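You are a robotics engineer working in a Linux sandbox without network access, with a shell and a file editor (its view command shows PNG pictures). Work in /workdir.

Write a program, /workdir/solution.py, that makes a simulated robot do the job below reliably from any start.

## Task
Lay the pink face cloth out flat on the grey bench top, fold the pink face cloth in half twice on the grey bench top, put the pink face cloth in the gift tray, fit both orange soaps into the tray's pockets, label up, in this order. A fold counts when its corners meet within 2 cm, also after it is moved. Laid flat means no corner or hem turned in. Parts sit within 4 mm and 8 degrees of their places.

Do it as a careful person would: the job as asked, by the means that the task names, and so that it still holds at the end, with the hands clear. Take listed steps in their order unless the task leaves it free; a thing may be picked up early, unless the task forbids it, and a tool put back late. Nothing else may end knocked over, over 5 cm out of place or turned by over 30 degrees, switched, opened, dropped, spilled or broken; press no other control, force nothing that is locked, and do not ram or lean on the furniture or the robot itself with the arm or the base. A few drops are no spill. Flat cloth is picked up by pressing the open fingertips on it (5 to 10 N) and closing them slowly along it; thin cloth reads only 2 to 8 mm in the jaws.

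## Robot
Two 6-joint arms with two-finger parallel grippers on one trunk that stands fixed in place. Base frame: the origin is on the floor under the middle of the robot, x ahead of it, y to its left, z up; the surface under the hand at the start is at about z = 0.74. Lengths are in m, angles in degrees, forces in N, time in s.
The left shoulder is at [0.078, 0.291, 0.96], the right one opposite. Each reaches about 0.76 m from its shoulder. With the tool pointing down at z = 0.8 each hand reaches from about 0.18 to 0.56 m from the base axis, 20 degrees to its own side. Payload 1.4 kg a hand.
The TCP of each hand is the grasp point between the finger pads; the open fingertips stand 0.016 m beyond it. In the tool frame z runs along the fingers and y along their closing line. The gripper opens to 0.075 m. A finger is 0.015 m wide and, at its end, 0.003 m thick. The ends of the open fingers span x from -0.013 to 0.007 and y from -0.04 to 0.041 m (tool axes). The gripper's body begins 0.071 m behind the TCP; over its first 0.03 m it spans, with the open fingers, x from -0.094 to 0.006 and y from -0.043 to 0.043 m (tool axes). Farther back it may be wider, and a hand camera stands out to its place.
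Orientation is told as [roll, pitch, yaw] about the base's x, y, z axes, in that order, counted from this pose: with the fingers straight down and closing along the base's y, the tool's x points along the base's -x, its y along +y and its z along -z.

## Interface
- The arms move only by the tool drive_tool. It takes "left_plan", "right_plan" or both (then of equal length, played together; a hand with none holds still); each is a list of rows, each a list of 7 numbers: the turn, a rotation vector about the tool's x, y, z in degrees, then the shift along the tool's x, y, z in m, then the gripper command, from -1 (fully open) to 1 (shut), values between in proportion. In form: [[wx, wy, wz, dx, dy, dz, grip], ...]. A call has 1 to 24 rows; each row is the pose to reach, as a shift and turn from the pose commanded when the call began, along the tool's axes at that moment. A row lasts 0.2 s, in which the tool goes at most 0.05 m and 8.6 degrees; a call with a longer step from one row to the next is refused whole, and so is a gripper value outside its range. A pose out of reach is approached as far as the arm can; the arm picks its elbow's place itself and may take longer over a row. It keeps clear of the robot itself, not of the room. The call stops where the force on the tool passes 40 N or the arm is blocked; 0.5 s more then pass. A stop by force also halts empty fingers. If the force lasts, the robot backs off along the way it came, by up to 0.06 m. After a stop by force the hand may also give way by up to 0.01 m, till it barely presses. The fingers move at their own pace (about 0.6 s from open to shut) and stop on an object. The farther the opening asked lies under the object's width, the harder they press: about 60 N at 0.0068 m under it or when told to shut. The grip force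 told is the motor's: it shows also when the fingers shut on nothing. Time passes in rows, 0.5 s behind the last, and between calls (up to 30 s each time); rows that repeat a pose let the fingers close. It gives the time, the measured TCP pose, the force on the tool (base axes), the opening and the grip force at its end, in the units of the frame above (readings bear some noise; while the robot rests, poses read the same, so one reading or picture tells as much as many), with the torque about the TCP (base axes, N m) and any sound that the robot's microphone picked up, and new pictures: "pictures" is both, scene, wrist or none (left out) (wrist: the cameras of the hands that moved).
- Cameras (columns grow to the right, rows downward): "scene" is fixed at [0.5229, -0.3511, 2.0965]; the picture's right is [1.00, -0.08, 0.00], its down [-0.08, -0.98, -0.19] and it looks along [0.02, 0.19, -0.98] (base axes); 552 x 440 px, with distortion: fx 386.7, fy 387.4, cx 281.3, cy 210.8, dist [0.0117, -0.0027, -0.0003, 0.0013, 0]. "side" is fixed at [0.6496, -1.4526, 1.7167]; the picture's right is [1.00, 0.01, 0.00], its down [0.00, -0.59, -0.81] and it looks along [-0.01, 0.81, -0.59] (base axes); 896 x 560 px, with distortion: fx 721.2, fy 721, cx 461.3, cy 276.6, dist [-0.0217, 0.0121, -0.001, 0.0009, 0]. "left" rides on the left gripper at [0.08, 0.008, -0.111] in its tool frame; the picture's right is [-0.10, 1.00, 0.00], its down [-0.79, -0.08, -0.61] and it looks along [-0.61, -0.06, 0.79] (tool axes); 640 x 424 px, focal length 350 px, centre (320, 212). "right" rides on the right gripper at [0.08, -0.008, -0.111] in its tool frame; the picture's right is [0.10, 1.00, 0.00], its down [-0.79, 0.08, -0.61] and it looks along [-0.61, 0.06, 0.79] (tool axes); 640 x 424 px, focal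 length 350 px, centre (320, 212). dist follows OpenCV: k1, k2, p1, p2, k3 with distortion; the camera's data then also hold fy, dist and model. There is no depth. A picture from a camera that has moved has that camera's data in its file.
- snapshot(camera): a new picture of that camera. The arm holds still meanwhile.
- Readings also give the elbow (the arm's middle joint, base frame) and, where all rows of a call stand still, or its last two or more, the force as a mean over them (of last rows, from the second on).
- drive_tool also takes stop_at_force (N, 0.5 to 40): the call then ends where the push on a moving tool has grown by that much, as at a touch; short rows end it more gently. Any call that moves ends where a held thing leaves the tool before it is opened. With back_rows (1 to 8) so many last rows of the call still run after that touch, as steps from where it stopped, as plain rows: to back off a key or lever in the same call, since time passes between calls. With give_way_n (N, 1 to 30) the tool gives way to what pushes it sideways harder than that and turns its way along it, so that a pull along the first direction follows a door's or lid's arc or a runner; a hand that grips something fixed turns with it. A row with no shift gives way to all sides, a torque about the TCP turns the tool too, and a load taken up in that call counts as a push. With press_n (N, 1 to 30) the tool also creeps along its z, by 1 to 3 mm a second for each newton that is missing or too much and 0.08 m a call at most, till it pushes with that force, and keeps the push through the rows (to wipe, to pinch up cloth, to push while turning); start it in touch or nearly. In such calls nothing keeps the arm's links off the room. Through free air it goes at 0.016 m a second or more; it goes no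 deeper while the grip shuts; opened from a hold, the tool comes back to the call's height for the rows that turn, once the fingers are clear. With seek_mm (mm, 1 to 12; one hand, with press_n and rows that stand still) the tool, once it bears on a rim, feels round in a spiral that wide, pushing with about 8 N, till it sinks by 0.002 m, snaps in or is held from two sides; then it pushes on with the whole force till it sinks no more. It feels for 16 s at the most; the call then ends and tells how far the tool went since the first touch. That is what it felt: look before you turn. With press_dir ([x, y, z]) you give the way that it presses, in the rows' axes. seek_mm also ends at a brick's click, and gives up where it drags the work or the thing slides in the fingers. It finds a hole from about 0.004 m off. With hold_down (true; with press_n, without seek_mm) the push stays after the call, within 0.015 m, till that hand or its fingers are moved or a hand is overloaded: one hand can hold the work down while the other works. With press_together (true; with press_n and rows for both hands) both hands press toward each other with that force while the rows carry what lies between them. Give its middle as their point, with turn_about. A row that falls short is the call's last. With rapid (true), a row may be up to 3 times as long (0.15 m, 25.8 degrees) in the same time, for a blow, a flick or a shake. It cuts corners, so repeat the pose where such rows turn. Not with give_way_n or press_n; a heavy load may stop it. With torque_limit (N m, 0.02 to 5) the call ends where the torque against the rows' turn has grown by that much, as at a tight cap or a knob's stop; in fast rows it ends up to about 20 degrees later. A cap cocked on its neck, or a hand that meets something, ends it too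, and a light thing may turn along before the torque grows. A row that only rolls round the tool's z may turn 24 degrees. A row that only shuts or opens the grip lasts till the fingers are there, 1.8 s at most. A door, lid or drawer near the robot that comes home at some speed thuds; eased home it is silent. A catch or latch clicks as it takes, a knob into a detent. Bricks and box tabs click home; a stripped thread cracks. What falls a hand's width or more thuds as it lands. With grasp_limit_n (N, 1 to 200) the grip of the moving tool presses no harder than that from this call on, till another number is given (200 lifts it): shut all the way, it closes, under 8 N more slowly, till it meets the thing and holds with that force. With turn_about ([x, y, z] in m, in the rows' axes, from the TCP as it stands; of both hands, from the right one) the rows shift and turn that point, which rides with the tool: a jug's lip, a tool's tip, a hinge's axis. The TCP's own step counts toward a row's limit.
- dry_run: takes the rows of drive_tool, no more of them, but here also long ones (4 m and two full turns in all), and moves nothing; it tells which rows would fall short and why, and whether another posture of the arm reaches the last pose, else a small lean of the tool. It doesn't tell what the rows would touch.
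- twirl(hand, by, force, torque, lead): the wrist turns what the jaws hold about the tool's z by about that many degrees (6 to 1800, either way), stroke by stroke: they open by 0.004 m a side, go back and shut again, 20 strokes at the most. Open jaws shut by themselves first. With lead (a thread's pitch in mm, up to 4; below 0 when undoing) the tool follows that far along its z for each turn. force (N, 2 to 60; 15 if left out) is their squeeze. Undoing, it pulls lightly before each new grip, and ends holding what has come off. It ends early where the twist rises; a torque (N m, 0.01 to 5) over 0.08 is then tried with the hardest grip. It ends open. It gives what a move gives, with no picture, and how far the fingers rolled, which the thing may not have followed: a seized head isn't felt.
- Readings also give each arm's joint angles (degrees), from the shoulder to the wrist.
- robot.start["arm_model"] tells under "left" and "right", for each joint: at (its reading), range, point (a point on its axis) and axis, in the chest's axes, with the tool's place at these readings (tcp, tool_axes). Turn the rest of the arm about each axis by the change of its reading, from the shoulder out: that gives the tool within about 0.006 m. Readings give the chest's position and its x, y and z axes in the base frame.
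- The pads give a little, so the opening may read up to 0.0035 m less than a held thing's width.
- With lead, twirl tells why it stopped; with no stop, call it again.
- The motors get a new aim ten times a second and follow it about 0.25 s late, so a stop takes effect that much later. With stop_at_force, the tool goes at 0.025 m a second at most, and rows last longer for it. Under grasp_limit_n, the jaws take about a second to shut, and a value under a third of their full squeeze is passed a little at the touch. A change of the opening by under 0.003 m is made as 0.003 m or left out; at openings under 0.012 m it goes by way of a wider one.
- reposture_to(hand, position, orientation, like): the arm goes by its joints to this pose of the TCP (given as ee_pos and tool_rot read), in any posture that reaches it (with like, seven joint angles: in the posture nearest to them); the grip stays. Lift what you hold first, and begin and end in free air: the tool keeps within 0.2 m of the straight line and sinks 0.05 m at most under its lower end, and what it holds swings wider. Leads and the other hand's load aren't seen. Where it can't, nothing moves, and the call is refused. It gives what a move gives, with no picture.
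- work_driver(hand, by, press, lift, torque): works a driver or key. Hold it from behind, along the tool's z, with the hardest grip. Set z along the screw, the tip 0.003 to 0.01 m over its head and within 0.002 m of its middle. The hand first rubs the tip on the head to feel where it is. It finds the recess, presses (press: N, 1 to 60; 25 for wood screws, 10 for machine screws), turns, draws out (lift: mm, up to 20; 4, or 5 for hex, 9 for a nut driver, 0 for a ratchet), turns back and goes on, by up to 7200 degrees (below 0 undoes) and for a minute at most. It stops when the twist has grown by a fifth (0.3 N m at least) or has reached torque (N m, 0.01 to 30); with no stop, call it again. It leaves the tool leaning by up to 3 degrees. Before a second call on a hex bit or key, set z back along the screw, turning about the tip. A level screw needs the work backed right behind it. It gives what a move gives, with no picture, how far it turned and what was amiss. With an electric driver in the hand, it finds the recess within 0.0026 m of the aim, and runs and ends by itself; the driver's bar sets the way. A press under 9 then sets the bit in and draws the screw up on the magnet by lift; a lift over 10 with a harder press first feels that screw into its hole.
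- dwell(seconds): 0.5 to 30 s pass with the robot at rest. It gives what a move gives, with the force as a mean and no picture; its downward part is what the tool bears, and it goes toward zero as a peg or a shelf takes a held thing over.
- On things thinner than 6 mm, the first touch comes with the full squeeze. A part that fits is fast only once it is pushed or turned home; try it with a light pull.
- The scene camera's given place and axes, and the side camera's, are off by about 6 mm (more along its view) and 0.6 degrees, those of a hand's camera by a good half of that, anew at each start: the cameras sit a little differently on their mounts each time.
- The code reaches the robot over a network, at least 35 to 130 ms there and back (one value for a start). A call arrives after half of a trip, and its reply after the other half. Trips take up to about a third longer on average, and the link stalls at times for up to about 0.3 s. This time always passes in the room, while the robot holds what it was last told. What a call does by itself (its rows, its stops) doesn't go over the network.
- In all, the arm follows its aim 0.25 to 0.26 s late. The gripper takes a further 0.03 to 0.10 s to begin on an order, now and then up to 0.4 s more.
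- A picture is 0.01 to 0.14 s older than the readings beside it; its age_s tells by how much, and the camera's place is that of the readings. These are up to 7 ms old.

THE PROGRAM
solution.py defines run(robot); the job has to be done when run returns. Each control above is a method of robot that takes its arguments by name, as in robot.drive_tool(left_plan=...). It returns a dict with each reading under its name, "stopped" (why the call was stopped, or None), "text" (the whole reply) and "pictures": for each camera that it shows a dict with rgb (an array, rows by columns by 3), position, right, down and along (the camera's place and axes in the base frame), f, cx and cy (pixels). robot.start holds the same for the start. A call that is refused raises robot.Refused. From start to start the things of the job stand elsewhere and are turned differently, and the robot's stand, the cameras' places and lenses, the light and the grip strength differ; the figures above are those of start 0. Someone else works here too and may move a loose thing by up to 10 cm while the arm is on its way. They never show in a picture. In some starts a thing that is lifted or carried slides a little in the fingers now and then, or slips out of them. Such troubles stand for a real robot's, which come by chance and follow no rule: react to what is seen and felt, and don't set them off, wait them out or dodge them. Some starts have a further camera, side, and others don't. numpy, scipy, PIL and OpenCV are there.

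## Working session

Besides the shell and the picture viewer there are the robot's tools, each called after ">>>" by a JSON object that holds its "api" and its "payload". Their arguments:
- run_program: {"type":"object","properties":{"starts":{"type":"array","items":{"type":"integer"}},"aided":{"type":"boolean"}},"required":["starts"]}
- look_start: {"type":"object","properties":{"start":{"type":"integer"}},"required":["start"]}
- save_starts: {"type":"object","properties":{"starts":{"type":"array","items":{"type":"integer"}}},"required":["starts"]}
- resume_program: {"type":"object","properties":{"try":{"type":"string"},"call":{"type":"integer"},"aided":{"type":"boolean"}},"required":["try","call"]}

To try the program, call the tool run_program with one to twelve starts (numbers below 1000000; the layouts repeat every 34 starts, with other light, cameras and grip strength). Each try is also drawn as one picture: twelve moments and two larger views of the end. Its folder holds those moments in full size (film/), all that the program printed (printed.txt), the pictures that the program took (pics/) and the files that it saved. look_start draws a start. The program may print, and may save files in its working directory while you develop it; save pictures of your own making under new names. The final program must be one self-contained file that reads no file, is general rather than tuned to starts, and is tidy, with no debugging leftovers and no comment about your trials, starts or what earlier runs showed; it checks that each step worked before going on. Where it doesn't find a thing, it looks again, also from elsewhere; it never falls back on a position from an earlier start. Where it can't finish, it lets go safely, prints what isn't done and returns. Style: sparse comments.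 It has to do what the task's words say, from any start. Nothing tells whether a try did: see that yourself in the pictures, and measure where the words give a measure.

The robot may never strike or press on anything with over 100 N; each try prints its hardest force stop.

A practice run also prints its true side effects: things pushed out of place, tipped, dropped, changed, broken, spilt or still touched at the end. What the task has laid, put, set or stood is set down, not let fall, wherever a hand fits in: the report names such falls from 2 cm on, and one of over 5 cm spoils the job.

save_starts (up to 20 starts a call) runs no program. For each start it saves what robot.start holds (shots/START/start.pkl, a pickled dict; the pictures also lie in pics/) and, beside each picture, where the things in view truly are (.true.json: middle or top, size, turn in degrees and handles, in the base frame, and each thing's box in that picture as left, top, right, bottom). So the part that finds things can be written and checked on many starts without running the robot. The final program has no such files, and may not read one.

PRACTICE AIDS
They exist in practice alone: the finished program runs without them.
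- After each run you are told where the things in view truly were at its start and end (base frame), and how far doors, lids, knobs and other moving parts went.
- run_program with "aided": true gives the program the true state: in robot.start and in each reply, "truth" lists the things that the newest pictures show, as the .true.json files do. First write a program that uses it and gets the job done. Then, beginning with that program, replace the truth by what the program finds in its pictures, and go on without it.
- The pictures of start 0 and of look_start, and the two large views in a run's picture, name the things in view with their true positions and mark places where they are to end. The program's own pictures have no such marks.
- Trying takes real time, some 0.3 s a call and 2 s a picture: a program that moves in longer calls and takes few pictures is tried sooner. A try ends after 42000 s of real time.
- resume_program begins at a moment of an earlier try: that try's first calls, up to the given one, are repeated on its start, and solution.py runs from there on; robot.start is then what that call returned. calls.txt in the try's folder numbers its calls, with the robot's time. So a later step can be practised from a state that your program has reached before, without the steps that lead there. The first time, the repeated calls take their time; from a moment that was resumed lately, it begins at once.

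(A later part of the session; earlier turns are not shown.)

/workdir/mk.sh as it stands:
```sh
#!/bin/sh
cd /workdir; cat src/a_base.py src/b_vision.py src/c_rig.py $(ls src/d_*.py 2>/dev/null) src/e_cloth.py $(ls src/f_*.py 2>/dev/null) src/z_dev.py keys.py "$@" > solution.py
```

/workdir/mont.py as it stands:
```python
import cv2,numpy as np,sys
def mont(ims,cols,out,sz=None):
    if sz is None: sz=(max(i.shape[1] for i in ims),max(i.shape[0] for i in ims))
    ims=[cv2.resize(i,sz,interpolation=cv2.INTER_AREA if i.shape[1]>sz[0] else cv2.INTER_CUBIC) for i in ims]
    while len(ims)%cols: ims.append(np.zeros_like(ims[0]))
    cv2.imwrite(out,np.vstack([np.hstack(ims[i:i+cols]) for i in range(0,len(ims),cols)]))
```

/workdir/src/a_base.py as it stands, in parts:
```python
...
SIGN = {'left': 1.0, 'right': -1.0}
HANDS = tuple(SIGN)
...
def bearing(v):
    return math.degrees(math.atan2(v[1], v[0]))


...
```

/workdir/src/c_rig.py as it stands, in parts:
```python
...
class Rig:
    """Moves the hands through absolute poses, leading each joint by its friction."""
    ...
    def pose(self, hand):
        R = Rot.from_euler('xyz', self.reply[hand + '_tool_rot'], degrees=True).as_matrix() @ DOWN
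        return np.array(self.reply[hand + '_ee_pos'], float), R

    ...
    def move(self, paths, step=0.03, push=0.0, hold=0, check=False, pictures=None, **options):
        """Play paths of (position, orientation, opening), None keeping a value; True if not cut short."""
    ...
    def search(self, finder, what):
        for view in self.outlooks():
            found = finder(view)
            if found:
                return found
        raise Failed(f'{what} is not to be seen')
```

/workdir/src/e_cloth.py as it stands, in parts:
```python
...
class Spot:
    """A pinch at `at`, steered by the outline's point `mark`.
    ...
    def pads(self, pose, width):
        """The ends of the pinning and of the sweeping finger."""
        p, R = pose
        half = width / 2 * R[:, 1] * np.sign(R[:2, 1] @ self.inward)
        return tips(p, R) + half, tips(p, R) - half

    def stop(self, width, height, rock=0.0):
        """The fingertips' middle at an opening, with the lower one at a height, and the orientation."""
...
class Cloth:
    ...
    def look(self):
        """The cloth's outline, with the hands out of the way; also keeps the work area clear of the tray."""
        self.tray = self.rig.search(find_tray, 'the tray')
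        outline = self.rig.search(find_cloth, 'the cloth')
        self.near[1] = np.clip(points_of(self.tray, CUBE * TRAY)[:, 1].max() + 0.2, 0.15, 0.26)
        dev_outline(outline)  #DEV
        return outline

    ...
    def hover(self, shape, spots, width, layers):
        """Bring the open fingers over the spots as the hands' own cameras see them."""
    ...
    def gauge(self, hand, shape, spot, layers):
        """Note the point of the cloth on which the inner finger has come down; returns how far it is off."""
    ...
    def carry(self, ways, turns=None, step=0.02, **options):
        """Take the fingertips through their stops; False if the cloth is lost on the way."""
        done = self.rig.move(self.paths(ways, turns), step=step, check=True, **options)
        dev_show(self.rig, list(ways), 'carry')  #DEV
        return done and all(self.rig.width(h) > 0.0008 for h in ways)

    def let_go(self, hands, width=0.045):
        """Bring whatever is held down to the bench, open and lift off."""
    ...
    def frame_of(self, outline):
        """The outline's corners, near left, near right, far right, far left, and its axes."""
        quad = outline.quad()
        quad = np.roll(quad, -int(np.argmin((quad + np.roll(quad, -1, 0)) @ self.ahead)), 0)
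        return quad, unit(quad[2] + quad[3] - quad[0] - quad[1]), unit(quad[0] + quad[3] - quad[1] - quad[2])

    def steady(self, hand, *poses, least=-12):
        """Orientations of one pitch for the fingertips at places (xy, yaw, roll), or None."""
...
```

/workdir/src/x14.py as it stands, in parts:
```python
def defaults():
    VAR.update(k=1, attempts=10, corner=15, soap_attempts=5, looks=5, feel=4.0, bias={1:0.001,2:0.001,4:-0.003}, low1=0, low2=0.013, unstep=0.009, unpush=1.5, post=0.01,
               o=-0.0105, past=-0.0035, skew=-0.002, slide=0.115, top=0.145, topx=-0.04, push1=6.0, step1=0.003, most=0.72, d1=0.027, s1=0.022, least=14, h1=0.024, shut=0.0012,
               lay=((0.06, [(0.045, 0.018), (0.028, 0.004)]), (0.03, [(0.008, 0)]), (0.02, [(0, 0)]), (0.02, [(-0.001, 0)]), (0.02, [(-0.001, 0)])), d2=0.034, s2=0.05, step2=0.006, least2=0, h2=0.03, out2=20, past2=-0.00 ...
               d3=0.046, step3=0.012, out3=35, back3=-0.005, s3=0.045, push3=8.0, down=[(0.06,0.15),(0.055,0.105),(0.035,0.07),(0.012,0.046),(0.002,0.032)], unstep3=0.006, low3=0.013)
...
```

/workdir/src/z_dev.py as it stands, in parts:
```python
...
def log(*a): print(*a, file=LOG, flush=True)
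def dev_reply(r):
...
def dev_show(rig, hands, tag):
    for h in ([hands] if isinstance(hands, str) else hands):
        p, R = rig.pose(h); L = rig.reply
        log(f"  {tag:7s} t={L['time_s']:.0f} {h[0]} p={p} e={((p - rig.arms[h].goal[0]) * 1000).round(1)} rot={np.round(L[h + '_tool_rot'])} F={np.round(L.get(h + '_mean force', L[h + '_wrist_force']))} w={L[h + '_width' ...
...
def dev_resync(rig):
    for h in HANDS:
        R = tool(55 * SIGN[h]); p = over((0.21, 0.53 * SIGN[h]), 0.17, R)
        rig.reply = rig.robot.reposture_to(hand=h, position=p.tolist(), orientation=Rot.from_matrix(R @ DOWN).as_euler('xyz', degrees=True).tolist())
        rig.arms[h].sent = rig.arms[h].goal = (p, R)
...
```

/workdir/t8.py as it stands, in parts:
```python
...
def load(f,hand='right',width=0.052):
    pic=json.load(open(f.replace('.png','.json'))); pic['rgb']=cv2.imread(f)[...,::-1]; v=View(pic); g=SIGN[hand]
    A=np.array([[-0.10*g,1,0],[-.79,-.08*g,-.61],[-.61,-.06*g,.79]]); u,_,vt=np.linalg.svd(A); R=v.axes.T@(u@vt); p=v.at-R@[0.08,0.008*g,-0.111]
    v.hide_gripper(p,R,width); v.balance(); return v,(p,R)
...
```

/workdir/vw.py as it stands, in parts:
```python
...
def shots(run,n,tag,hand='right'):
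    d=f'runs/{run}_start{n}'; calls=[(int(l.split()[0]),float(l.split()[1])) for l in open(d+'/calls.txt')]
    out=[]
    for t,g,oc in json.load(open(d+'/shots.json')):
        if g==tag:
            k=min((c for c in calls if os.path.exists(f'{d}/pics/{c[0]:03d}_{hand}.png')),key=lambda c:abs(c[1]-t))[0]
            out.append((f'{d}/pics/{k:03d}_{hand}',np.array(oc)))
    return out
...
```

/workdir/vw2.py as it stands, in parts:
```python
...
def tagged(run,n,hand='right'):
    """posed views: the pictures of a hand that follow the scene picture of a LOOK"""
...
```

View /workdir/v/m1.png

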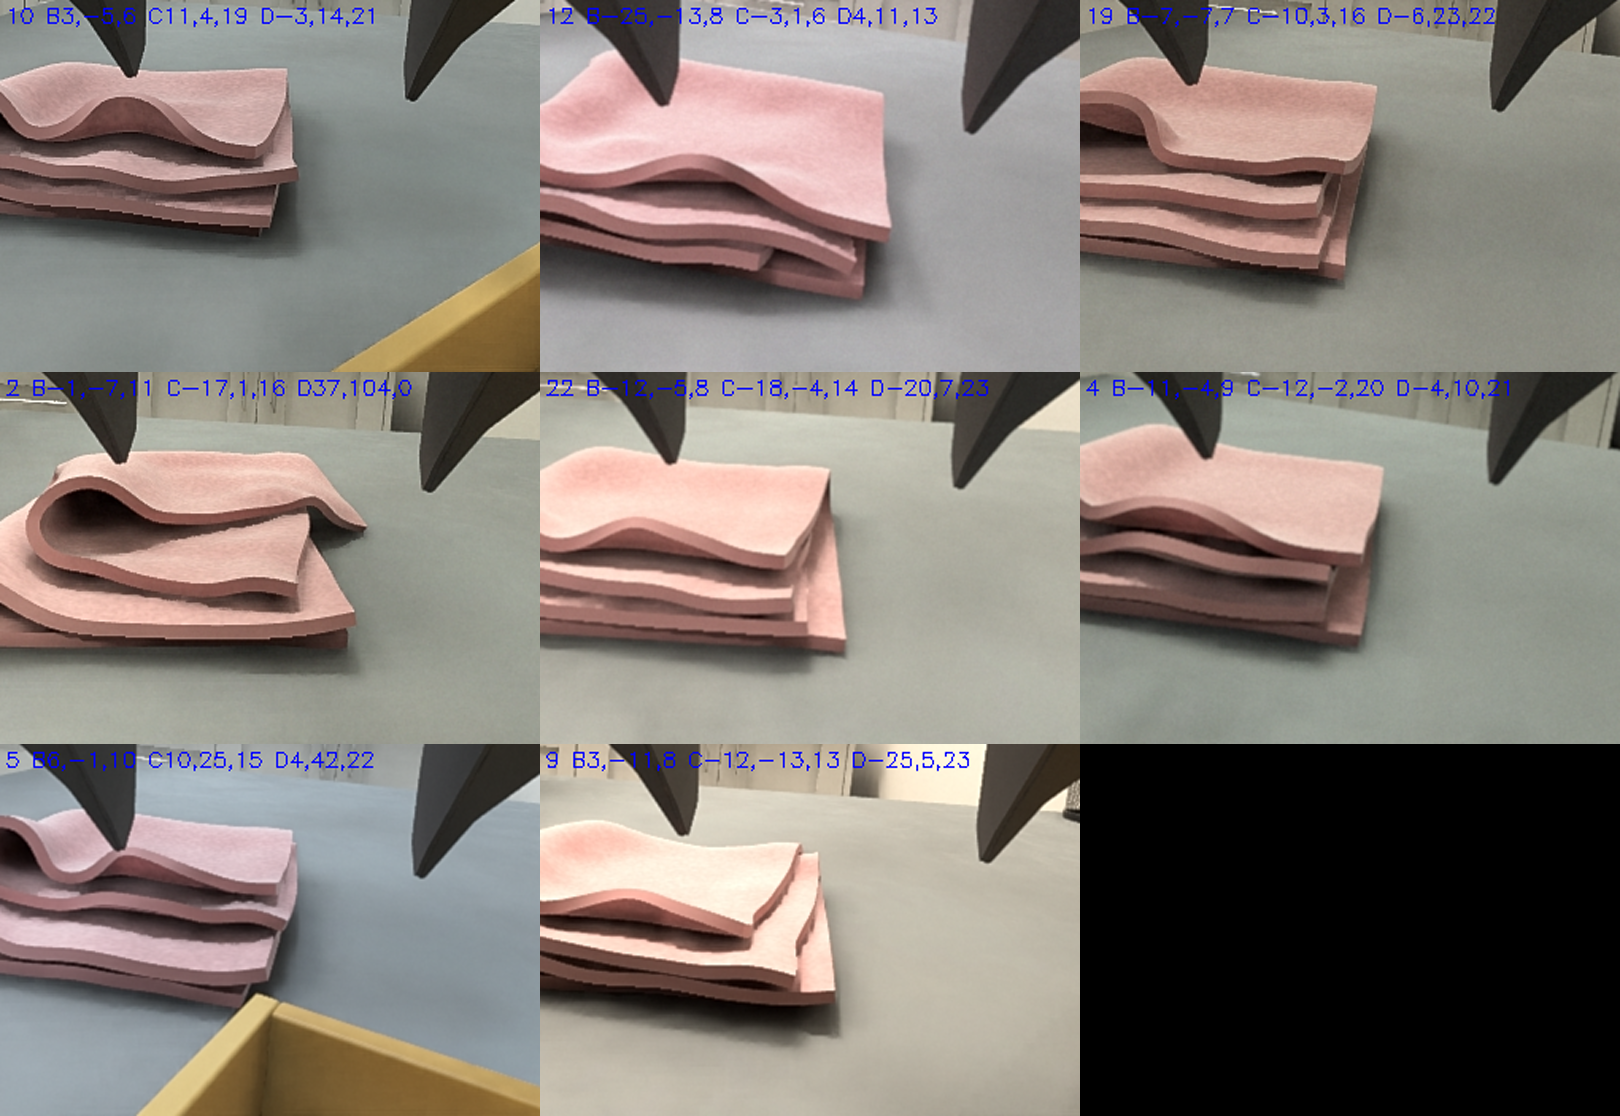

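View /workdir/v/m0.png

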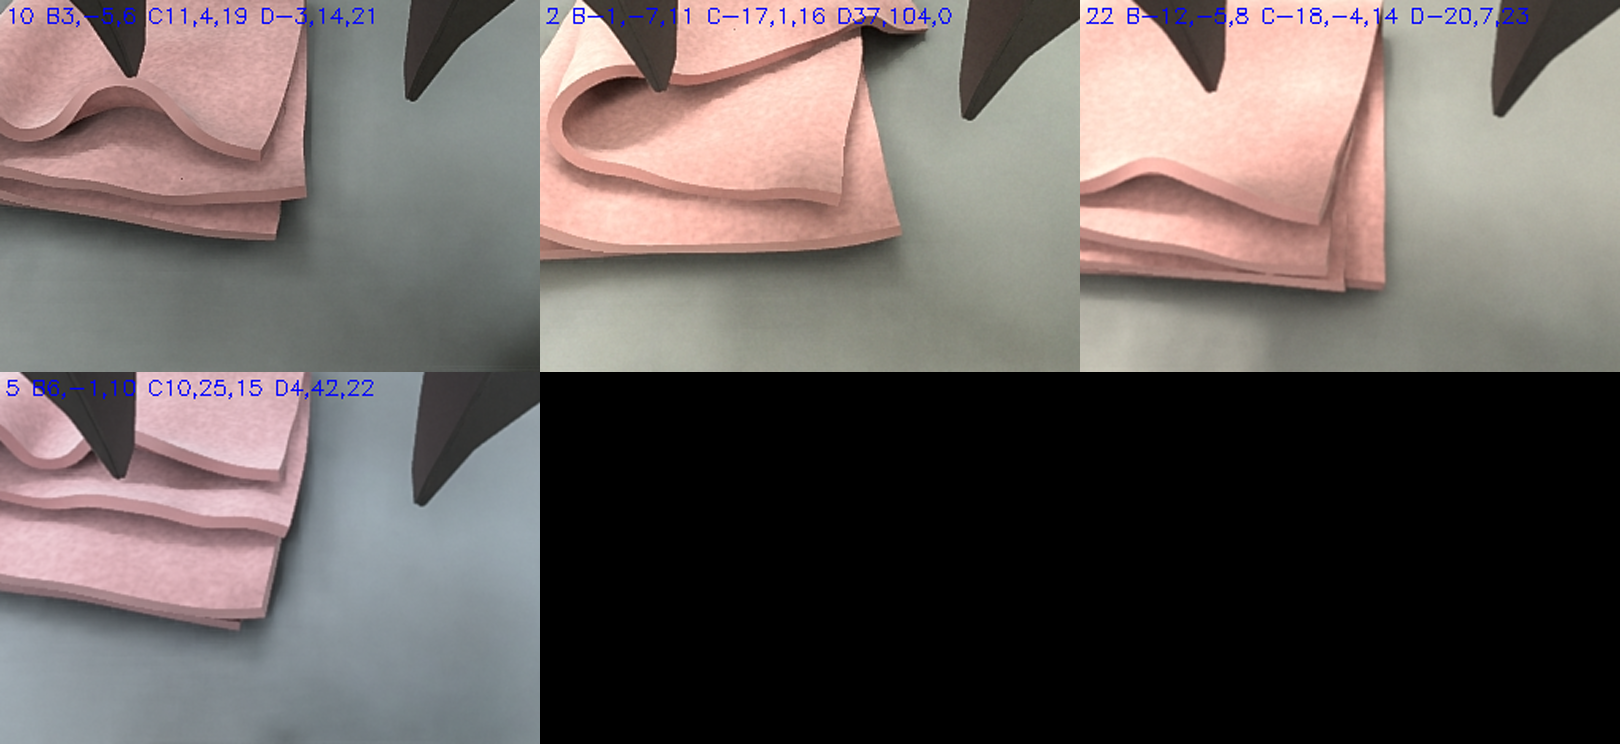

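```bash
cd /workdir; cat > src/x20.py <<'E'

def jpinch(job, shape, spots, width, profile, push, layers=1):
    rig=job.rig; self=job
    if not job.hover(shape, spots, width, layers): return False
    def close(hands, widths, lift=0.0, rock=0.0, **options):
        paths = self.paths({h: [s.stop(w, lift + 0.001, rock) for w in widths] for h, s in spots.items()})
        return rig.move({h: paths[h] for h in hands}, **options)
    def touch(rock, finger, **options):
        close(spots, [width], 0.0 if finger else 0.003 * layers - 0.001, rock, step=0.008)
        close(spots, [width], 0.0, rock, push=VAR['feel'], hold=2, **options)
        return {h: s.pads(rig.pose(h), width)[finger][2] for h, s in spots.items()}
    bench, clear = touch(0.007, 1), 0.004 + 0.005 * layers
    close(spots, [width], clear, -0.005, step=0.012)
    cloth = touch(-0.005, 0, pictures='wrist'); g={}
    for h,s in spots.items():
        g[h]=VAR['d']+self.gauge(h, shape, s, layers)@s.inward
        s.trim = np.clip(cloth[h] - bench[h] - s.step - VAR['bias'][layers], -0.005, 0.005) / width
    log('G',{h:round(x*1000) for h,x in g.items()})
    for k in range(len(profile(0.025))):
        ways={h:[s.stop(w,0.001,0.0 if not a else -max(w,0.016)*math.sin(math.radians(a))-s.step) for w,a in profile(g[h])[k]] for h,s in spots.items()}
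        rig.move(self.paths(ways),push=push,hold=1,pictures='wrist'); dev_show(rig,list(spots),f'ph{k}')
    return True
def main(robot):
    dev_reply(robot.start); defaults()
    rig=Rig(robot); dev_resync(rig); job=Cloth(rig)
    def J(delta,ang):
        def f(g):
            c=g+0.002-delta
            return [[(w,0) for w in np.linspace(g+0.012,c,4)],[(c,a) for a in np.linspace(0,ang,6)[1:]],[(c-0.004,ang),(c-0.008,ang)],[(0.013,ang*0.6),(0.013,ang*0.3),(0.013,0),(0.0012,0),(0.0012,0),(0.0012,0)]]
        return f
    def K(delta,ang):
        def f(g):
            c=g+0.002-delta
            return [[(w,0) for w in np.linspace(g+0.012,c,4)],[(c,ang/4),(c-0.0035,ang/2),(c-0.0035,ang*0.75),(c-0.007,ang)],[(0.013,ang*0.6)],[(0.013,ang*0.3),(0.013,0),(0.0012,0),(0.0012,0),(0.0012,0)]]
        return f
    for site,d,prof in ((0,0.028,J(0.003,32)),(0.08,0.028,K(0.002,28)),(0.19,0.028,J(0.005,36))):
        o=job.look(); q,u,v=job.frame_of(o); VAR['d']=d; spots={}
        for hand,corner in zip(HANDS,q):
            s=SIGN[hand]
            if site==0: at,yaw,inw,mark=corner-s*0.022*v+d*u,bearing(-s*v),u,corner
            else: at,yaw,inw=corner+site*u-s*d*v,bearing(u),-s*v; mark=corner+site*u
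            R=job.steady(hand,(at,yaw,0),least=14 if site==0 else 0)[0]
            spots[hand]=Spot(at,mark,R,inw,0.003)
        log('SITE',site)
        if jpinch(job,q,spots,d+0.012,prof,6.0):
            job.carry({h:[s.stop(0.003,0.02)[:2]+(None,s.stop(0.003,0)[3])] for h,s in spots.items()},hold=1,pictures='wrist')
            job.carry({h:[s.stop(0.003,0.004)[:2]+(None,s.stop(0.003,0)[3])] for h,s in spots.items()})
            job.carry({h:[s.stop(w,0.003,-0.3*w) for w in (0.014,0.03,0.045)]+[s.stop(0.045,0.03,-0.01)] for h,s in spots.items()},hold=1,pictures='wrist')
        job.let_go(HANDS)
    job.look()
E
./mk.sh src/x14.py src/x20.py; SEQ="[2,2,2,2]" timeout 300 python3 fake.py 4 | tail -3; grep EXC -A8 log.txt; tail -5 log.txt | cut -c1-200
```

```text
4 99.60000000000002
  carry   t=90 l p=[0.49  0.256 0.759] e=[-0.8 -1.3 -1.1] rot=[-6.  0. -0.] F=[-0.  0. -1.] w=0.003 ff=50
  carry   t=90 r p=[0.474 0.035 0.757] e=[-0.7 -0.2 -1.5] rot=[  4. -24.  -2.] F=[ 0. -1. -1.] w=0.003 ff=50
  carry   t=92 l p=[0.49  0.271 0.792] e=[-0.1 -0.9  0.7] rot=[14. -0. -0.] F=[-0.  0. -1.] w=0.045 ff=0
  carry   t=92 r p=[0.474 0.02  0.791] e=[-0.1 -0.4  0.6] rot=[-16. -25.   6.] F=[ 0. -1. -1.] w=0.045 ff=0
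LOOK t=100/2 area=1.03 angles=[88, 98, 88, 93] open=0.48 top=0.793 oc=[[0.624, 0.242, 0.742], [0.502, 0.247, 0.746], [0.527, 0.112, 0.743], [0.686, 0.118, 0.743]]
```

>>> {"api": "resume_program", "payload": {"try": "014_start4", "call": 44, "aided": true}}

```text
start 4: the program ran to its end; ended at 170 s after 80 calls; force stops 0; side effects: none; picture: runs/030_start4/film.png
truly, at the start (base frame, m): pink face cloth middle [0.625, 0.208, 0.755], its own corners [[0.624, 0.242, 0.742], [0.502, 0.247, 0.746], [0.527, 0.112, 0.743], [0.686, 0.118, 0.743]], 48% lying open; grey bench top top [0.545, -0.18, 0.74], turned -90.0 degrees; gift tray top [0.438, -0.208, 0.745], turned -79.0 degrees; wooden gift tray middle [0.444, -0.238, 0.756], turned -79.0 degrees; lemongrass guest soap middle [0.237, -0.267, 0.754], turned -87.0 degrees; lemongrass guest soap middle [0.241, -0.345, 0.754], turned -87.0 degrees; white soap tray middle [0.239, -0.306, 0.744], turned -87.0 degrees
truly, at the end (base frame, m): pink face cloth middle [0.431, 0.142, 0.743], its own corners [[0.54, 0.291, 0.744], [0.285, 0.261, 0.744], [0.321, -0.004, 0.749], [0.578, 0.028, 0.743]], 98% lying open; grey bench top top [0.545, -0.18, 0.74], turned -90.0 degrees; gift tray top [0.438, -0.208, 0.745], turned -79.0 degrees; wooden gift tray middle [0.444, -0.238, 0.756], turned -79.0 degrees; lemongrass guest soap middle [0.237, -0.267, 0.754], turned -87.0 degrees; lemongrass guest soap middle [0.241, -0.345, 0.754], turned -87.0 degrees; white soap tray middle [0.239, -0.306, 0.744], turned -87.0 degrees
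```

```bash
cd /workdir; grep -vE "sight|touch" runs/030_start4/log.txt | cut -c1-170; ls runs/030_start4/pics | grep png | tr '\n' ' '
```

```text
LOOK t=62/5 area=1.01 angles=[97, 94, 94, 95] open=1.0 top=0.748 oc=[[0.555, 0.287, 0.744], [0.29, 0.267, 0.745], [0.306, 0.005, 0.743], [0.571, 0.019, 0.743]]
SITE 0
  gauge l in=-5.4 side=-0.2 level=2.0
  gauge r in=-0.7 side=-3.5 level=0.3
G {'left': 23, 'right': 27}
  ph0     t=82 l p=[0.302 0.25  0.759] e=[-0.9 -1.5  1.3] rot=[  4. -14. -88.] F=[3. 1. 4.] w=0.0198 ff=0.9
  ph0     t=82 r p=[0.31  0.016 0.757] e=[-3.2  1.1  0.2] rot=[ -2. -14.  95.] F=[3. 5. 4.] w=0.0267 ff=0.1
  ph1     t=84 l p=[0.322 0.252 0.765] e=[ 7.1 -0.8  5.2] rot=[-35. -12. -78.] F=[-4. -1. 11.] w=0.0217 ff=0.0
  ph1     t=84 r p=[0.336 0.021 0.768] e=[10.3  5.3  6.4] rot=[ 34. -12.  86.] F=[-9. -6. 10.] w=0.0265 ff=0.0
  ph2     t=86 l p=[0.323 0.252 0.763] e=[ 5.  -0.8  5.2] rot=[-35. -12. -78.] F=[-4. -1. 12.] w=0.0138 ff=0.1
  ph2     t=86 r p=[0.335 0.02  0.766] e=[6.1 4.6 7.3] rot=[ 34. -14.  86.] F=[9. 7. 9.] w=0.0185 ff=0.0
  ph3     t=88 l p=[0.3   0.252 0.759] e=[-12.5  -0.2   2.6] rot=[  4. -14. -87.] F=[-2.  1. 16.] w=0.0008 ff=3.1
  ph3     t=88 r p=[0.318 0.013 0.757] e=[-7.2 -2.6  0.6] rot=[ -5. -13.  96.] F=[-1. -0. 10.] w=0.0035 ff=15.2
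  | ['stopped in row 3 (left hand): the held thing left the tool; the commanded pose is now the measured one']
  carry   t=90 l p=[0.311 0.253 0.776] e=[0. 0. 0.] rot=[  8. -14. -88.] F=[-0.  0. -0.] w=0.0003 ff=0.0
  carry   t=90 r p=[0.324 0.019 0.778] e=[0. 0. 0.] rot=[ -7. -15.  96.] F=[-1.  0. -2.] w=0.0035 ff=14.6
  carry   t=91 l p=[0.309 0.253 0.761] e=[-2.3  0.   1.3] rot=[  8. -14. -88.] F=[1. 2. 6.] w=0.0003 ff=0.3
  carry   t=91 r p=[0.326 0.018 0.762] e=[1.4 2.3 2.9] rot=[ -8. -15.  96.] F=[1. 1. 4.] w=0.0035 ff=14.4
  carry   t=94 l p=[0.298 0.253 0.791] e=[1.5 1.  1.3] rot=[-13. -14. -84.] F=[ 5.  1. -2.] w=0.0455 ff=0.0
  carry   t=94 r p=[0.311 0.018 0.793] e=[1.6 3.3 2.7] rot=[ 13. -15.  91.] F=[ 5.  6. -1.] w=0.045 ff=0.1
LOOK t=100/184 area=1.01 angles=[95, 96, 98, 103] open=1.0 top=0.751 oc=[[0.546, 0.29, 0.745], [0.279, 0.262, 0.744], [0.311, 0.0, 0.751], [0.568, 0.023, 0.743]]
SITE 0.08
  gauge l in=0.9 side=0.7 level=2.4
  gauge r in=2.5 side=-0.6 level=3.5
G {'left': 29, 'right': 30}
  ph0     t=116 l p=[0.364 0.261 0.757] e=[-0.2  2.6 -0.8] rot=[-3. -0.  5.] F=[ 4. -0.  7.] w=0.0288 ff=0.1
  ph0     t=116 r p=[0.378 0.018 0.76 ] e=[ 1.4 -2.1  2.8] rot=[ 0. -0.  5.] F=[6. 6. 6.] w=0.0302 ff=0.1
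  ph1     t=117 l p=[0.365 0.25  0.761] e=[ 0.8 -0.6 -1.4] rot=[ 7. -1.  5.] F=[-1.  2.  3.] w=0.0208 ff=0.2
  ph1     t=117 r p=[0.379 0.033 0.762] e=[ 3.5  4.  -1.3] rot=[-9. -1.  5.] F=[5. 4. 3.] w=0.022 ff=0.1
  ph2     t=119 l p=[0.365 0.249 0.759] e=[0.5 1.4 0.5] rot=[ 7. -1.  5.] F=[-2.  1.  7.] w=0.0135 ff=0.2
  ph2     t=119 r p=[0.379 0.034 0.761] e=[3.7 1.5 1.5] rot=[-9. -1.  5.] F=[5. 4. 4.] w=0.0125 ff=3.5
  ph3     t=121 l p=[0.365 0.249 0.758] e=[0.3 3.3 0.9] rot=[-7.  0.  6.] F=[5. 0. 7.] w=0.0045 ff=17.0
  ph3     t=121 r p=[0.376 0.029 0.76 ] e=[ 1.4 -4.6  3.2] rot=[ 4. -1.  5.] F=[-0. -1.  8.] w=0.0035 ff=53.2
  carry   t=122 l p=[0.365 0.248 0.774] e=[-0.1  0.8 -1.9] rot=[-8.  0.  6.] F=[-0.  0. -3.] w=0.0045 ff=16.3
  carry   t=122 r p=[0.375 0.032 0.776] e=[-0.  -0.6 -0.5] rot=[ 6. -0.  5.] F=[ 1.  0. -3.] w=0.0035 ff=52.8
  carry   t=123 l p=[0.365 0.247 0.762] e=[0.4 0.4 1.7] rot=[-8. -0.  6.] F=[-0. -1.  2.] w=0.0045 ff=16.1
  carry   t=123 r p=[0.376 0.033 0.768] e=[0.8 0.4 7.7] rot=[ 6. -0.  5.] F=[1. 1. 3.] w=0.0035 ff=52.9
  carry   t=126 l p=[0.362 0.261 0.789] e=[-1.9 -1.3 -0.5] rot=[10.  1.  5.] F=[ 0. -0. -3.] w=0.0447 ff=0.1
  carry   t=126 r p=[0.374 0.018 0.787] e=[-2.3  0.6 -3.8] rot=[-13.   1.   5.] F=[ 3.  3. -3.] w=0.0452 ff=0.1
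LOOK t=133/320 area=0.97 angles=[95, 97, 97, 97] open=0.97 top=0.756 oc=[[0.544, 0.29, 0.745], [0.282, 0.261, 0.744], [0.314, 0.012, 0.748], [0.568, 0.024, 0.743]]
SITE 0.19
  gauge l in=-1.0 side=1.2 level=2.4
  gauge r in=1.3 side=2.8 level=0.2
G {'left': 27, 'right': 29}
  ph0     t=150 l p=[0.467 0.258 0.757] e=[ 0.5  3.5 -0.6] rot=[-4. -0.  4.] F=[ 8. -1.  4.] w=0.023 ff=0.0
  ph0     t=150 r p=[0.485 0.041 0.758] e=[ 0.5 -1.3  2.3] rot=[ -2. -24.   5.] F=[7. 6. 6.] w=0.0245 ff=0.1
  ph1     t=153 l p=[0.468 0.249 0.762] e=[ 0.3  2.7 -2. ] rot=[14.  0.  4.] F=[-10.   3.   7.] w=0.0227 ff=0.0
  ph1     t=153 r p=[0.482 0.051 0.759] e=[ 0.2  1.3 -4.2] rot=[-16. -30.  10.] F=[7. 7. 2.] w=0.0245 ff=0.1
  ph2     t=155 l p=[0.468 0.247 0.761] e=[ 0.6  3.8 -0.6] rot=[14.  0.  4.] F=[-3.  3.  8.] w=0.0135 ff=0.0
  ph2     t=155 r p=[0.481 0.051 0.757] e=[-0.9 -1.3 -3.5] rot=[-16. -30.  10.] F=[-6. -9.  5.] w=0.0177 ff=0.1
  ph3     t=157 l p=[0.469 0.248 0.758] e=[1.2 4.4 0.8] rot=[-7. -1.  5.] F=[1. 1. 6.] w=0.0045 ff=18.3
  ph3     t=157 r p=[0.483 0.05  0.756] e=[-0.8 -4.3  0.8] rot=[  2. -24.   3.] F=[-4. -4.  9.] w=0.0015 ff=1.3
  carry   t=159 l p=[0.463 0.246 0.773] e=[-3.9  1.  -3.1] rot=[-8.  0.  5.] F=[-2.  0. -3.] w=0.0045 ff=17.2
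  carry   t=159 r p=[0.482 0.052 0.773] e=[-1.9 -0.9 -2. ] rot=[  4. -24.   3.] F=[-0. -1. -2.] w=0.0 ff=41.2
  carry   t=160 l p=[0.467 0.246 0.763] e=[0.  0.7 2.8] rot=[-8. -0.  5.] F=[ 0. -1.  2.] w=0.0045 ff=17.7
  carry   t=160 r p=[0.485 0.056 0.769] e=[ 1.7  3.2 10. ] rot=[  4. -25.   2.] F=[0. 1. 3.] w=0.0 ff=40.7
  carry   t=162 l p=[0.464 0.26  0.787] e=[-2.7 -0.3 -3.2] rot=[10.  1.  4.] F=[-1. -0. -4.] w=0.045 ff=0.1
  carry   t=162 r p=[0.483 0.04  0.787] e=[-0.9  2.3 -2.8] rot=[-15. -27.  10.] F=[ 2.  3. -2.] w=0.045 ff=0.1
LOOK t=170/505 area=0.98 angles=[96, 92, 94, 96] open=0.98 top=0.751 oc=[[0.54, 0.291, 0.744], [0.285, 0.261, 0.744], [0.321, -0.004, 0.749], [0.578, 0.028, 0.743]]
056_scene.png 059_scene.png 061_left.png 061_right.png 067_left.png 067_right.png 073_left.png 073_right.png 074_left.png 074_right.png 076_left.png 076_right.png 077_left.png 077_right.png 078_left.png 078_right.png 081_left.png 081_right.png 085_left.png 085_right.png 091_scene.png 093_left.png 093_right.png 097_left.png 097_right.png 103_left.png 103_right.png 104_left.png 104_right.png 105_left.png 105_right.png 106_left.png 106_right.png 108_left.png 108_right.png 110_left.png 110_right.png 114_left.png 114_right.png 120_scene.png 123_left.png 123_right.png 128_left.png 128_right.png 134_left.png 134_right.png 135_left.png 135_right.png 136_left.png 136_right.png 137_left.png 137_right.png 138_left.png 138_right.png 141_left.png 141_right.png 145_left.png 145_right.png 151_scene.png 
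```

```bash
cd /workdir; cat > jv.py <<'E'
import sys,cv2,glob
from mont import mont
d='runs/'+sys.argv[1]; cols=int(sys.argv[2]); ims=[]
for row in sys.argv[3:]:
    h={'l':'left','r':'right'}[row[0]]
    for k in row[1:].split(','):
        im=cv2.imread(f'{d}/pics/{int(k):03d}_{h}.png')[::-1,::-1][180:340,240:440].copy(); cv2.putText(im,f'{row[0]}{k}',(3,14),0,0.5,(0,0,255),1); ims.append(im)
mont(ims,cols,'v/m0.png',(270,216))
E
python3 jv.py 030_start4 6 l73,74,76,77,78,81 r73,74,76,77,78,81 l103,104,105,106,108,110 r103,104,105,106,108,110 l134,135,136,137,138,141 r134,135,136,137,138,141
```

```text
(no output)
```

View /workdir/v/m0.png

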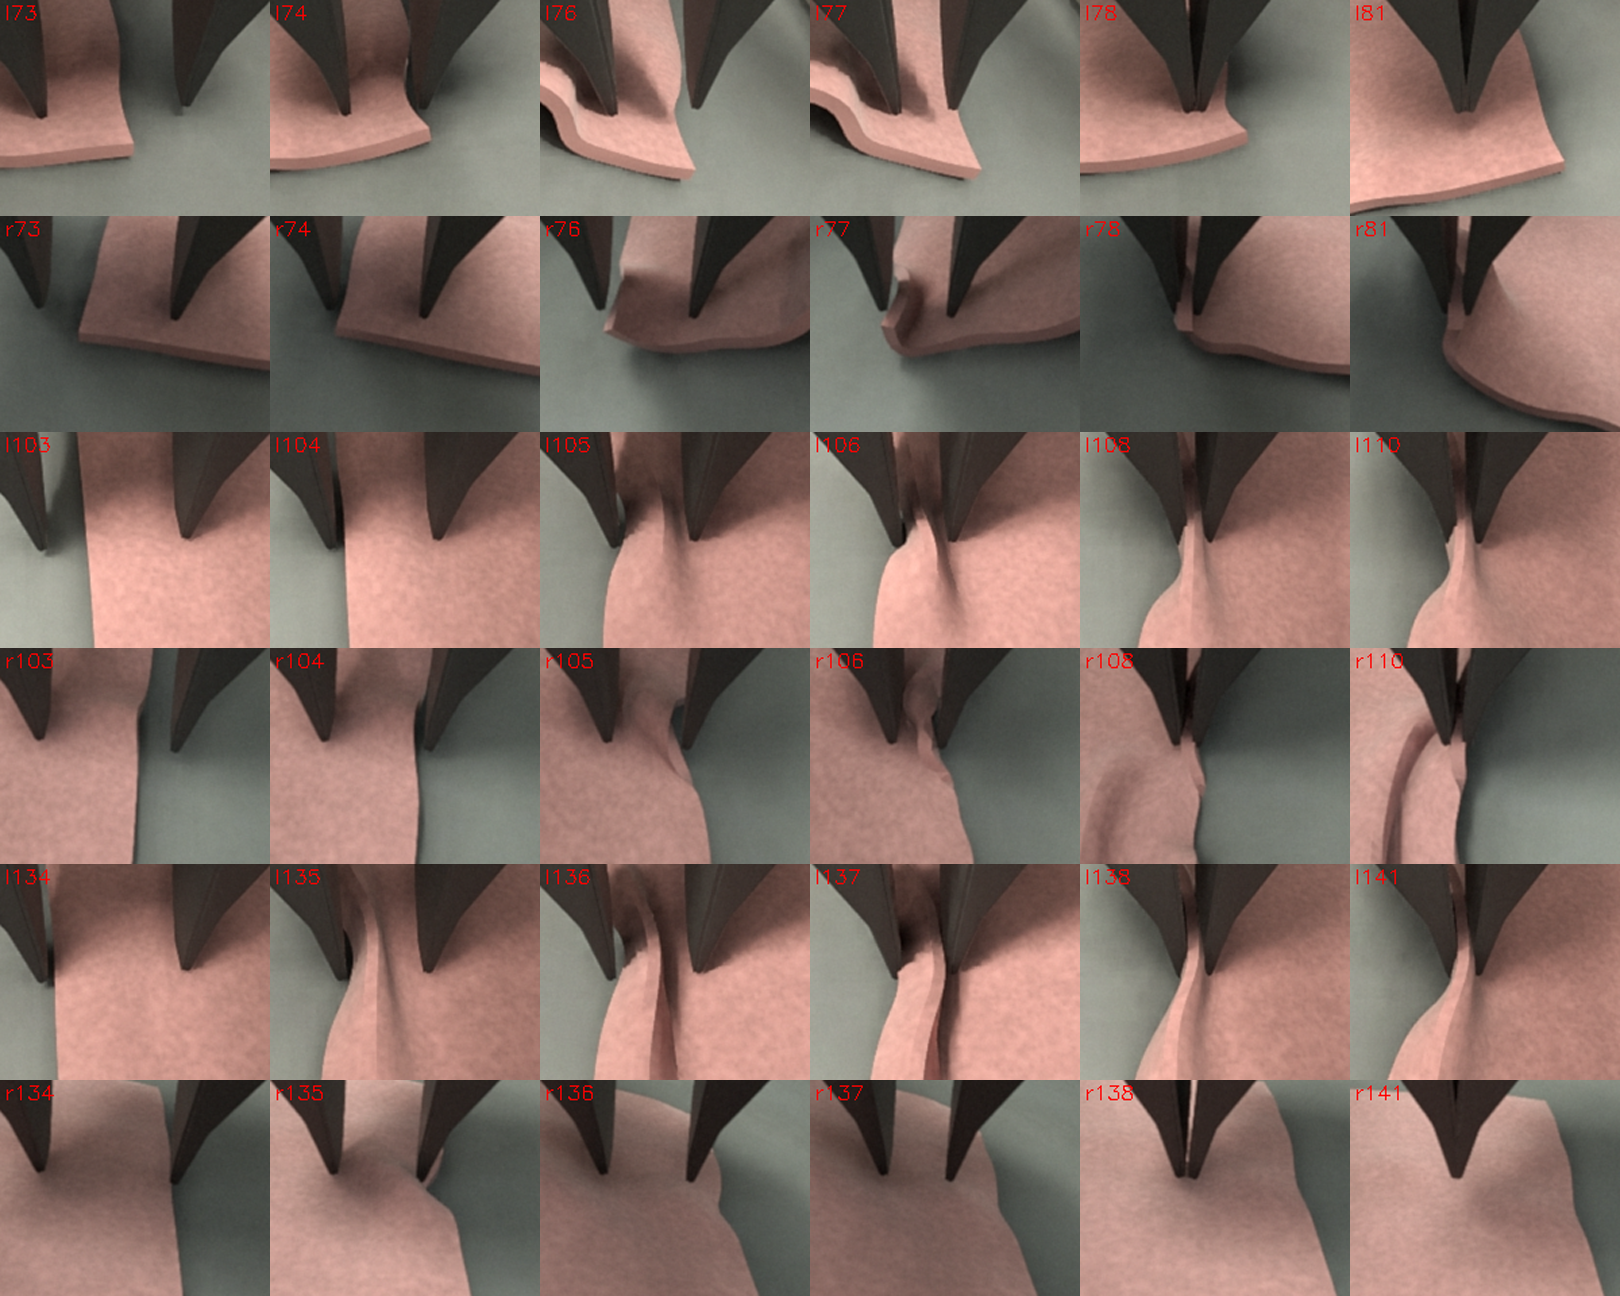

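```bash
cd /workdir; cat > an4.py <<'E'
import re,sys,numpy as np,glob
def nums(s): return [np.array(eval(x)) for x in re.findall(r'\[[-\d, ]+\]',s)]
for d in sum([sorted(glob.glob(f'runs/{r}_start*')) for r in sys.argv[1:]],[]):
    L=open(d+'/log.txt').read().split('\n')
    if 'FOLD2' not in L: continue
    i1=L.index('FOLD2'); j=[i for i,l in enumerate(L) if l.startswith('ST fold2') and i>i1]
    if not j: continue
    S=L[i1:j[0]+1]; T=[(l.split()[1],nums(l)) for l in S if l.startswith('TR ')]
    if len(T)<5: continue
    W=re.search(r'w=([\d.]+) ff=(\S+)',[l for l in S if re.match(rf'  (pinch|regrip) +t=\d+ l',l)][-1]); lv=[l for l in S if 'gauge' in l][-1]
    print(d[5:],W[0],lv,[l for l in S if 'LEVEL' in l][0][18:])
    A0=[n for t,n in T if t=='lay'][0][6]
    for name,k in (('u',0),('v',1)):
        f=lambda g:' '.join(f'{g(n):4d}' for t,n in T[2:])
        print('  ',name,'C-B',f(lambda n:n[1][k]-n[5][k]),'| D-C',f'({T[0][1][2][k]-T[0][1][1][k]:3d})',f(lambda n:n[2][k]-n[1][k]),'| A',f(lambda n:n[6][k]-A0[k]),'| C-tip',f'{T[0][1][1][k]-T[0][1][0][k]:3d}',T[-1-3][1][1][k]-T[-1-3][1][0][k])
print([t for t,n in T])
E
python3 an4.py 028
```

```text
028_start10 w=0.0067 ff=25.4   gauge l in=-0.4 side=3.7 level=2.7  bench=0.3 step=3.9 trim=-3.7
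   u C-B  -11    4   11   12   13   13    5    8    8 | D-C ( -7)   -5  -11  -12  -11  -11  -10   -8  -15  -14 | A    0    0   -1   -5   -8  -11  -12   -4   -4 | C-tip  45 59
   v C-B   93   54   45   41   40   41   47    8    8 | D-C (  4)   12   26   28   28   28   27   26   14   11 | A    0    0   -6  -19  -33  -45  -43  -47  -47 | C-tip  27 -4
028_start12 w=0.0061 ff=52.9   gauge l in=2.2 side=1.8 level=0.8  bench=-0.9 step=3.9 trim=-3.6
   u C-B   15   29   29   29   27   26   16   23   24 | D-C ( -2)   -4   -5   -7   -6   -7   -6   -9  -20   10 | A    0    0    0   -4   -2   -4   -3    7    7 | C-tip  54 59
   v C-B   84   70   48   42   37   24   24    9    8 | D-C ( 12)   36   28   31   31   34   32   33   63    8 | A    0    0   -3  -10  -14  -18   -8  -12  -12 | C-tip  23 -17
028_start19 w=0.0061 ff=17.3   gauge l in=-1.4 side=9.1 level=4.2  bench=1.9 step=3.8 trim=-3.9
   u C-B    0    2    2    1    1   -5   -4   -2 | D-C (-11)   -9   -8   -7   -7   -7  -12    3    5 | A    0    0   -2   -2   -2   -6   -2   -2 | C-tip  48 51
   v C-B   71   49   36   21   21   30   11   10 | D-C (  9)   13   10   12   12   12   15   18   20 | A    0    0   -7   -9   -9   -6  -10  -11 | C-tip   8 -16
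028_start2 w=0.0042 ff=50.1   gauge l in=-3.7 side=-0.8 level=4.3  bench=0.8 step=4.5 trim=-2.9
   u C-B   -1   -3   -4   -7   -7  -16  -17  -16 | D-C (-13)   30   33   34   37   37   56   52   53 | A    0    0    0    0    0  -11   -6   -7 | C-tip  44 54
   v C-B   81   48   32   21   21   37    9    9 | D-C (  6)   77   87   90   88   88   70  101  101 | A    0   -1   -3   -3   -3   -4   -6   -7 | C-tip  16 1
028_start22 w=0.007 ff=24.0   gauge l in=-1.6 side=3.2 level=4.5  bench=1.0 step=4.5 trim=-3.0
   u C-B    8    2    0    1    4    5   -8   -6   -6 | D-C (-11)   -6   -6   -5   -5   -6   -6   -8   -8   -2 | A    0    0    0   -3  -10  -16  -10   -4   -4 | C-tip  41 48
   v C-B   81   50   33   34   35   36   45    2    1 | D-C ( 16)   30   30   30   30   30   30   26   12   11 | A    0   -1   -2   -9  -22  -33  -27  -33  -33 | C-tip  13 -3
028_start3 w=0.004 ff=9.4   gauge l in=-2.9 side=2.3 level=4.9  bench=2.2 step=4.0 trim=-3.6
   u C-B  -20  -16  -16  -18  -18  -20  -16  -12 | D-C ( 10)   40   48   54   61   61   62   55   52 | A    0    0    0    1    1    2    5    5 | C-tip  28 32
   v C-B  106   71   58   46   46   56   25   11 | D-C (  5)  134  148  148  141  141  131  164  178 | A    0    0   -5   -5   -5   -6   -7   -7 | C-tip  23 23
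028_start33 w=0.0088 ff=34.0   gauge l in=-0.5 side=0.5 level=1.6  bench=-0.6 step=3.8 trim=-3.8
   u C-B  -14   -4    4    4    3    3    6   10   10 | D-C ( 14)   16   17   14   14   13   13   12   16   16 | A    0    0    0   -4   14   27   24   30   30 | C-tip  48 50
   v C-B   85   69   54   48   47   47   48    7    7 | D-C (  8)    9    9   16   14   15   15   14   20   19 | A    0   -1   -3   -8  -13  -19  -15  -15  -15 | C-tip  25 3
028_start4 w=0.0085 ff=28.9   gauge l in=2.1 side=0.3 level=3.0  bench=0.8 step=3.5 trim=-4.2
   u C-B   -8    0    5    0    0   -4   -2   -1 | D-C (  7)    5    6    6    7    7    7    9   10 | A    0    0   -1   -4   -4   -5    4    4 | C-tip  45 48
   v C-B   99   79   61   53   53   54    2    2 | D-C ( 10)   16   15   15   14   14   13   12   11 | A    0   -1   -6  -10  -10   -4   -8   -8 | C-tip  22 11
028_start5 w=0.008 ff=32.3   gauge l in=2.2 side=-1.0 level=1.4  bench=-1.5 step=4.1 trim=-3.5
   u C-B  -11    5   10   14   14    5    6    8 | D-C ( -5)   -5   -4   -4   -4   -4   -4   -5   -4 | A    0    0   -5   -9   -9   -5    4    4 | C-tip  48 51
   v C-B   88   86   82   82   82   84   25   24 | D-C ( -1)    4    7    7    6    6    7   19   18 | A    0   -1  -20  -46  -46  -44  -48  -48 | C-tip  24 2
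028_start8 w=0.0061 ff=45.3   gauge l in=2.8 side=4.2 level=0.7  bench=-0.4 step=4.0 trim=-3.6
   u C-B   -3    6    8    8    9    9   -5    0    0 | D-C ( -4)   -3   -2   -4   -2   -4   -4   -1   -2    0 | A    0    0    0   -1   -1   -1    6   15   15 | C-tip  45 50
   v C-B   74   60   40   33   32   32   35    1    1 | D-C ( 11)   34   31   33   33   33   33   31   17   15 | A    0    0   -2   -5   -7   -7    0   -4   -4 | C-tip  20 -10
028_start9 w=0.0074 ff=19.1   gauge l in=0.5 side=3.1 level=2.6  bench=-1.1 step=3.7 trim=-4.0
   u C-B   -6   -3    0   -3   -6   -8  -14  -15  -15 | D-C (-16)  -18  -18  -18  -19  -17  -18  -18  -20  -15 | A    0    0    0   -1   -4  -12  -13  -12  -12 | C-tip  44 49
   v C-B   84   52   42   28   27   27   44   -4   -4 | D-C (  0)   20   21   22   21   21   22   15   19   16 | A    0   -1  -10  -10  -12  -16  -18  -26  -26 | C-tip   5 -4
['pinch', 'top', 'lay', 'lay', 'lay', 'lay', 'lay', 'placed', 'low', 'pinned', 'open']
```

```bash
cd /workdir; cat > wv.py <<'E'
import json,sys,cv2,glob,os,re,numpy as np
from mont import mont
from vw2 import tagged
def watch(run,n):
    d=f'runs/{run}_start{n}'; T=tagged(run,n); a=T.get('strip55',T.get('strip35'))[0]
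    files=sorted(f[:-4] for f in glob.glob(d+'/pics/*.png')); files=files[files.index(a)+1:]
    files=files[:[f.endswith('scene') for f in files].index(True)]
    R=[f for f in files if f.endswith('right')]; S=[np.array(oc) for t,g,oc in json.load(open(d+'/shots.json')) if g=='watch']
    return list(zip(R,S))
if __name__=='__main__':
    ims=[]
    for n in sys.argv[2:]:
        W=watch(sys.argv[1],n)
        for f,oc in (W[0],W[1],W[-1]):
            im=cv2.imread(f+'.png')[::-1,::-1][190:424,150:490].copy(); d=((oc-oc[0])*1000).round().astype(int)
            cv2.putText(im,f'{n} '+' '.join(f'{a}{x[0]},{x[1]},{x[2]}' for a,x in zip('BCD',d[1:])),(3,14),0,0.45,(255,0,0),1); ims.append(im)
    mont(ims,3,'v/m0.png',(500,344))
E
python3 wv.py 028 10 22 4 9
```

```text
(no output)
```

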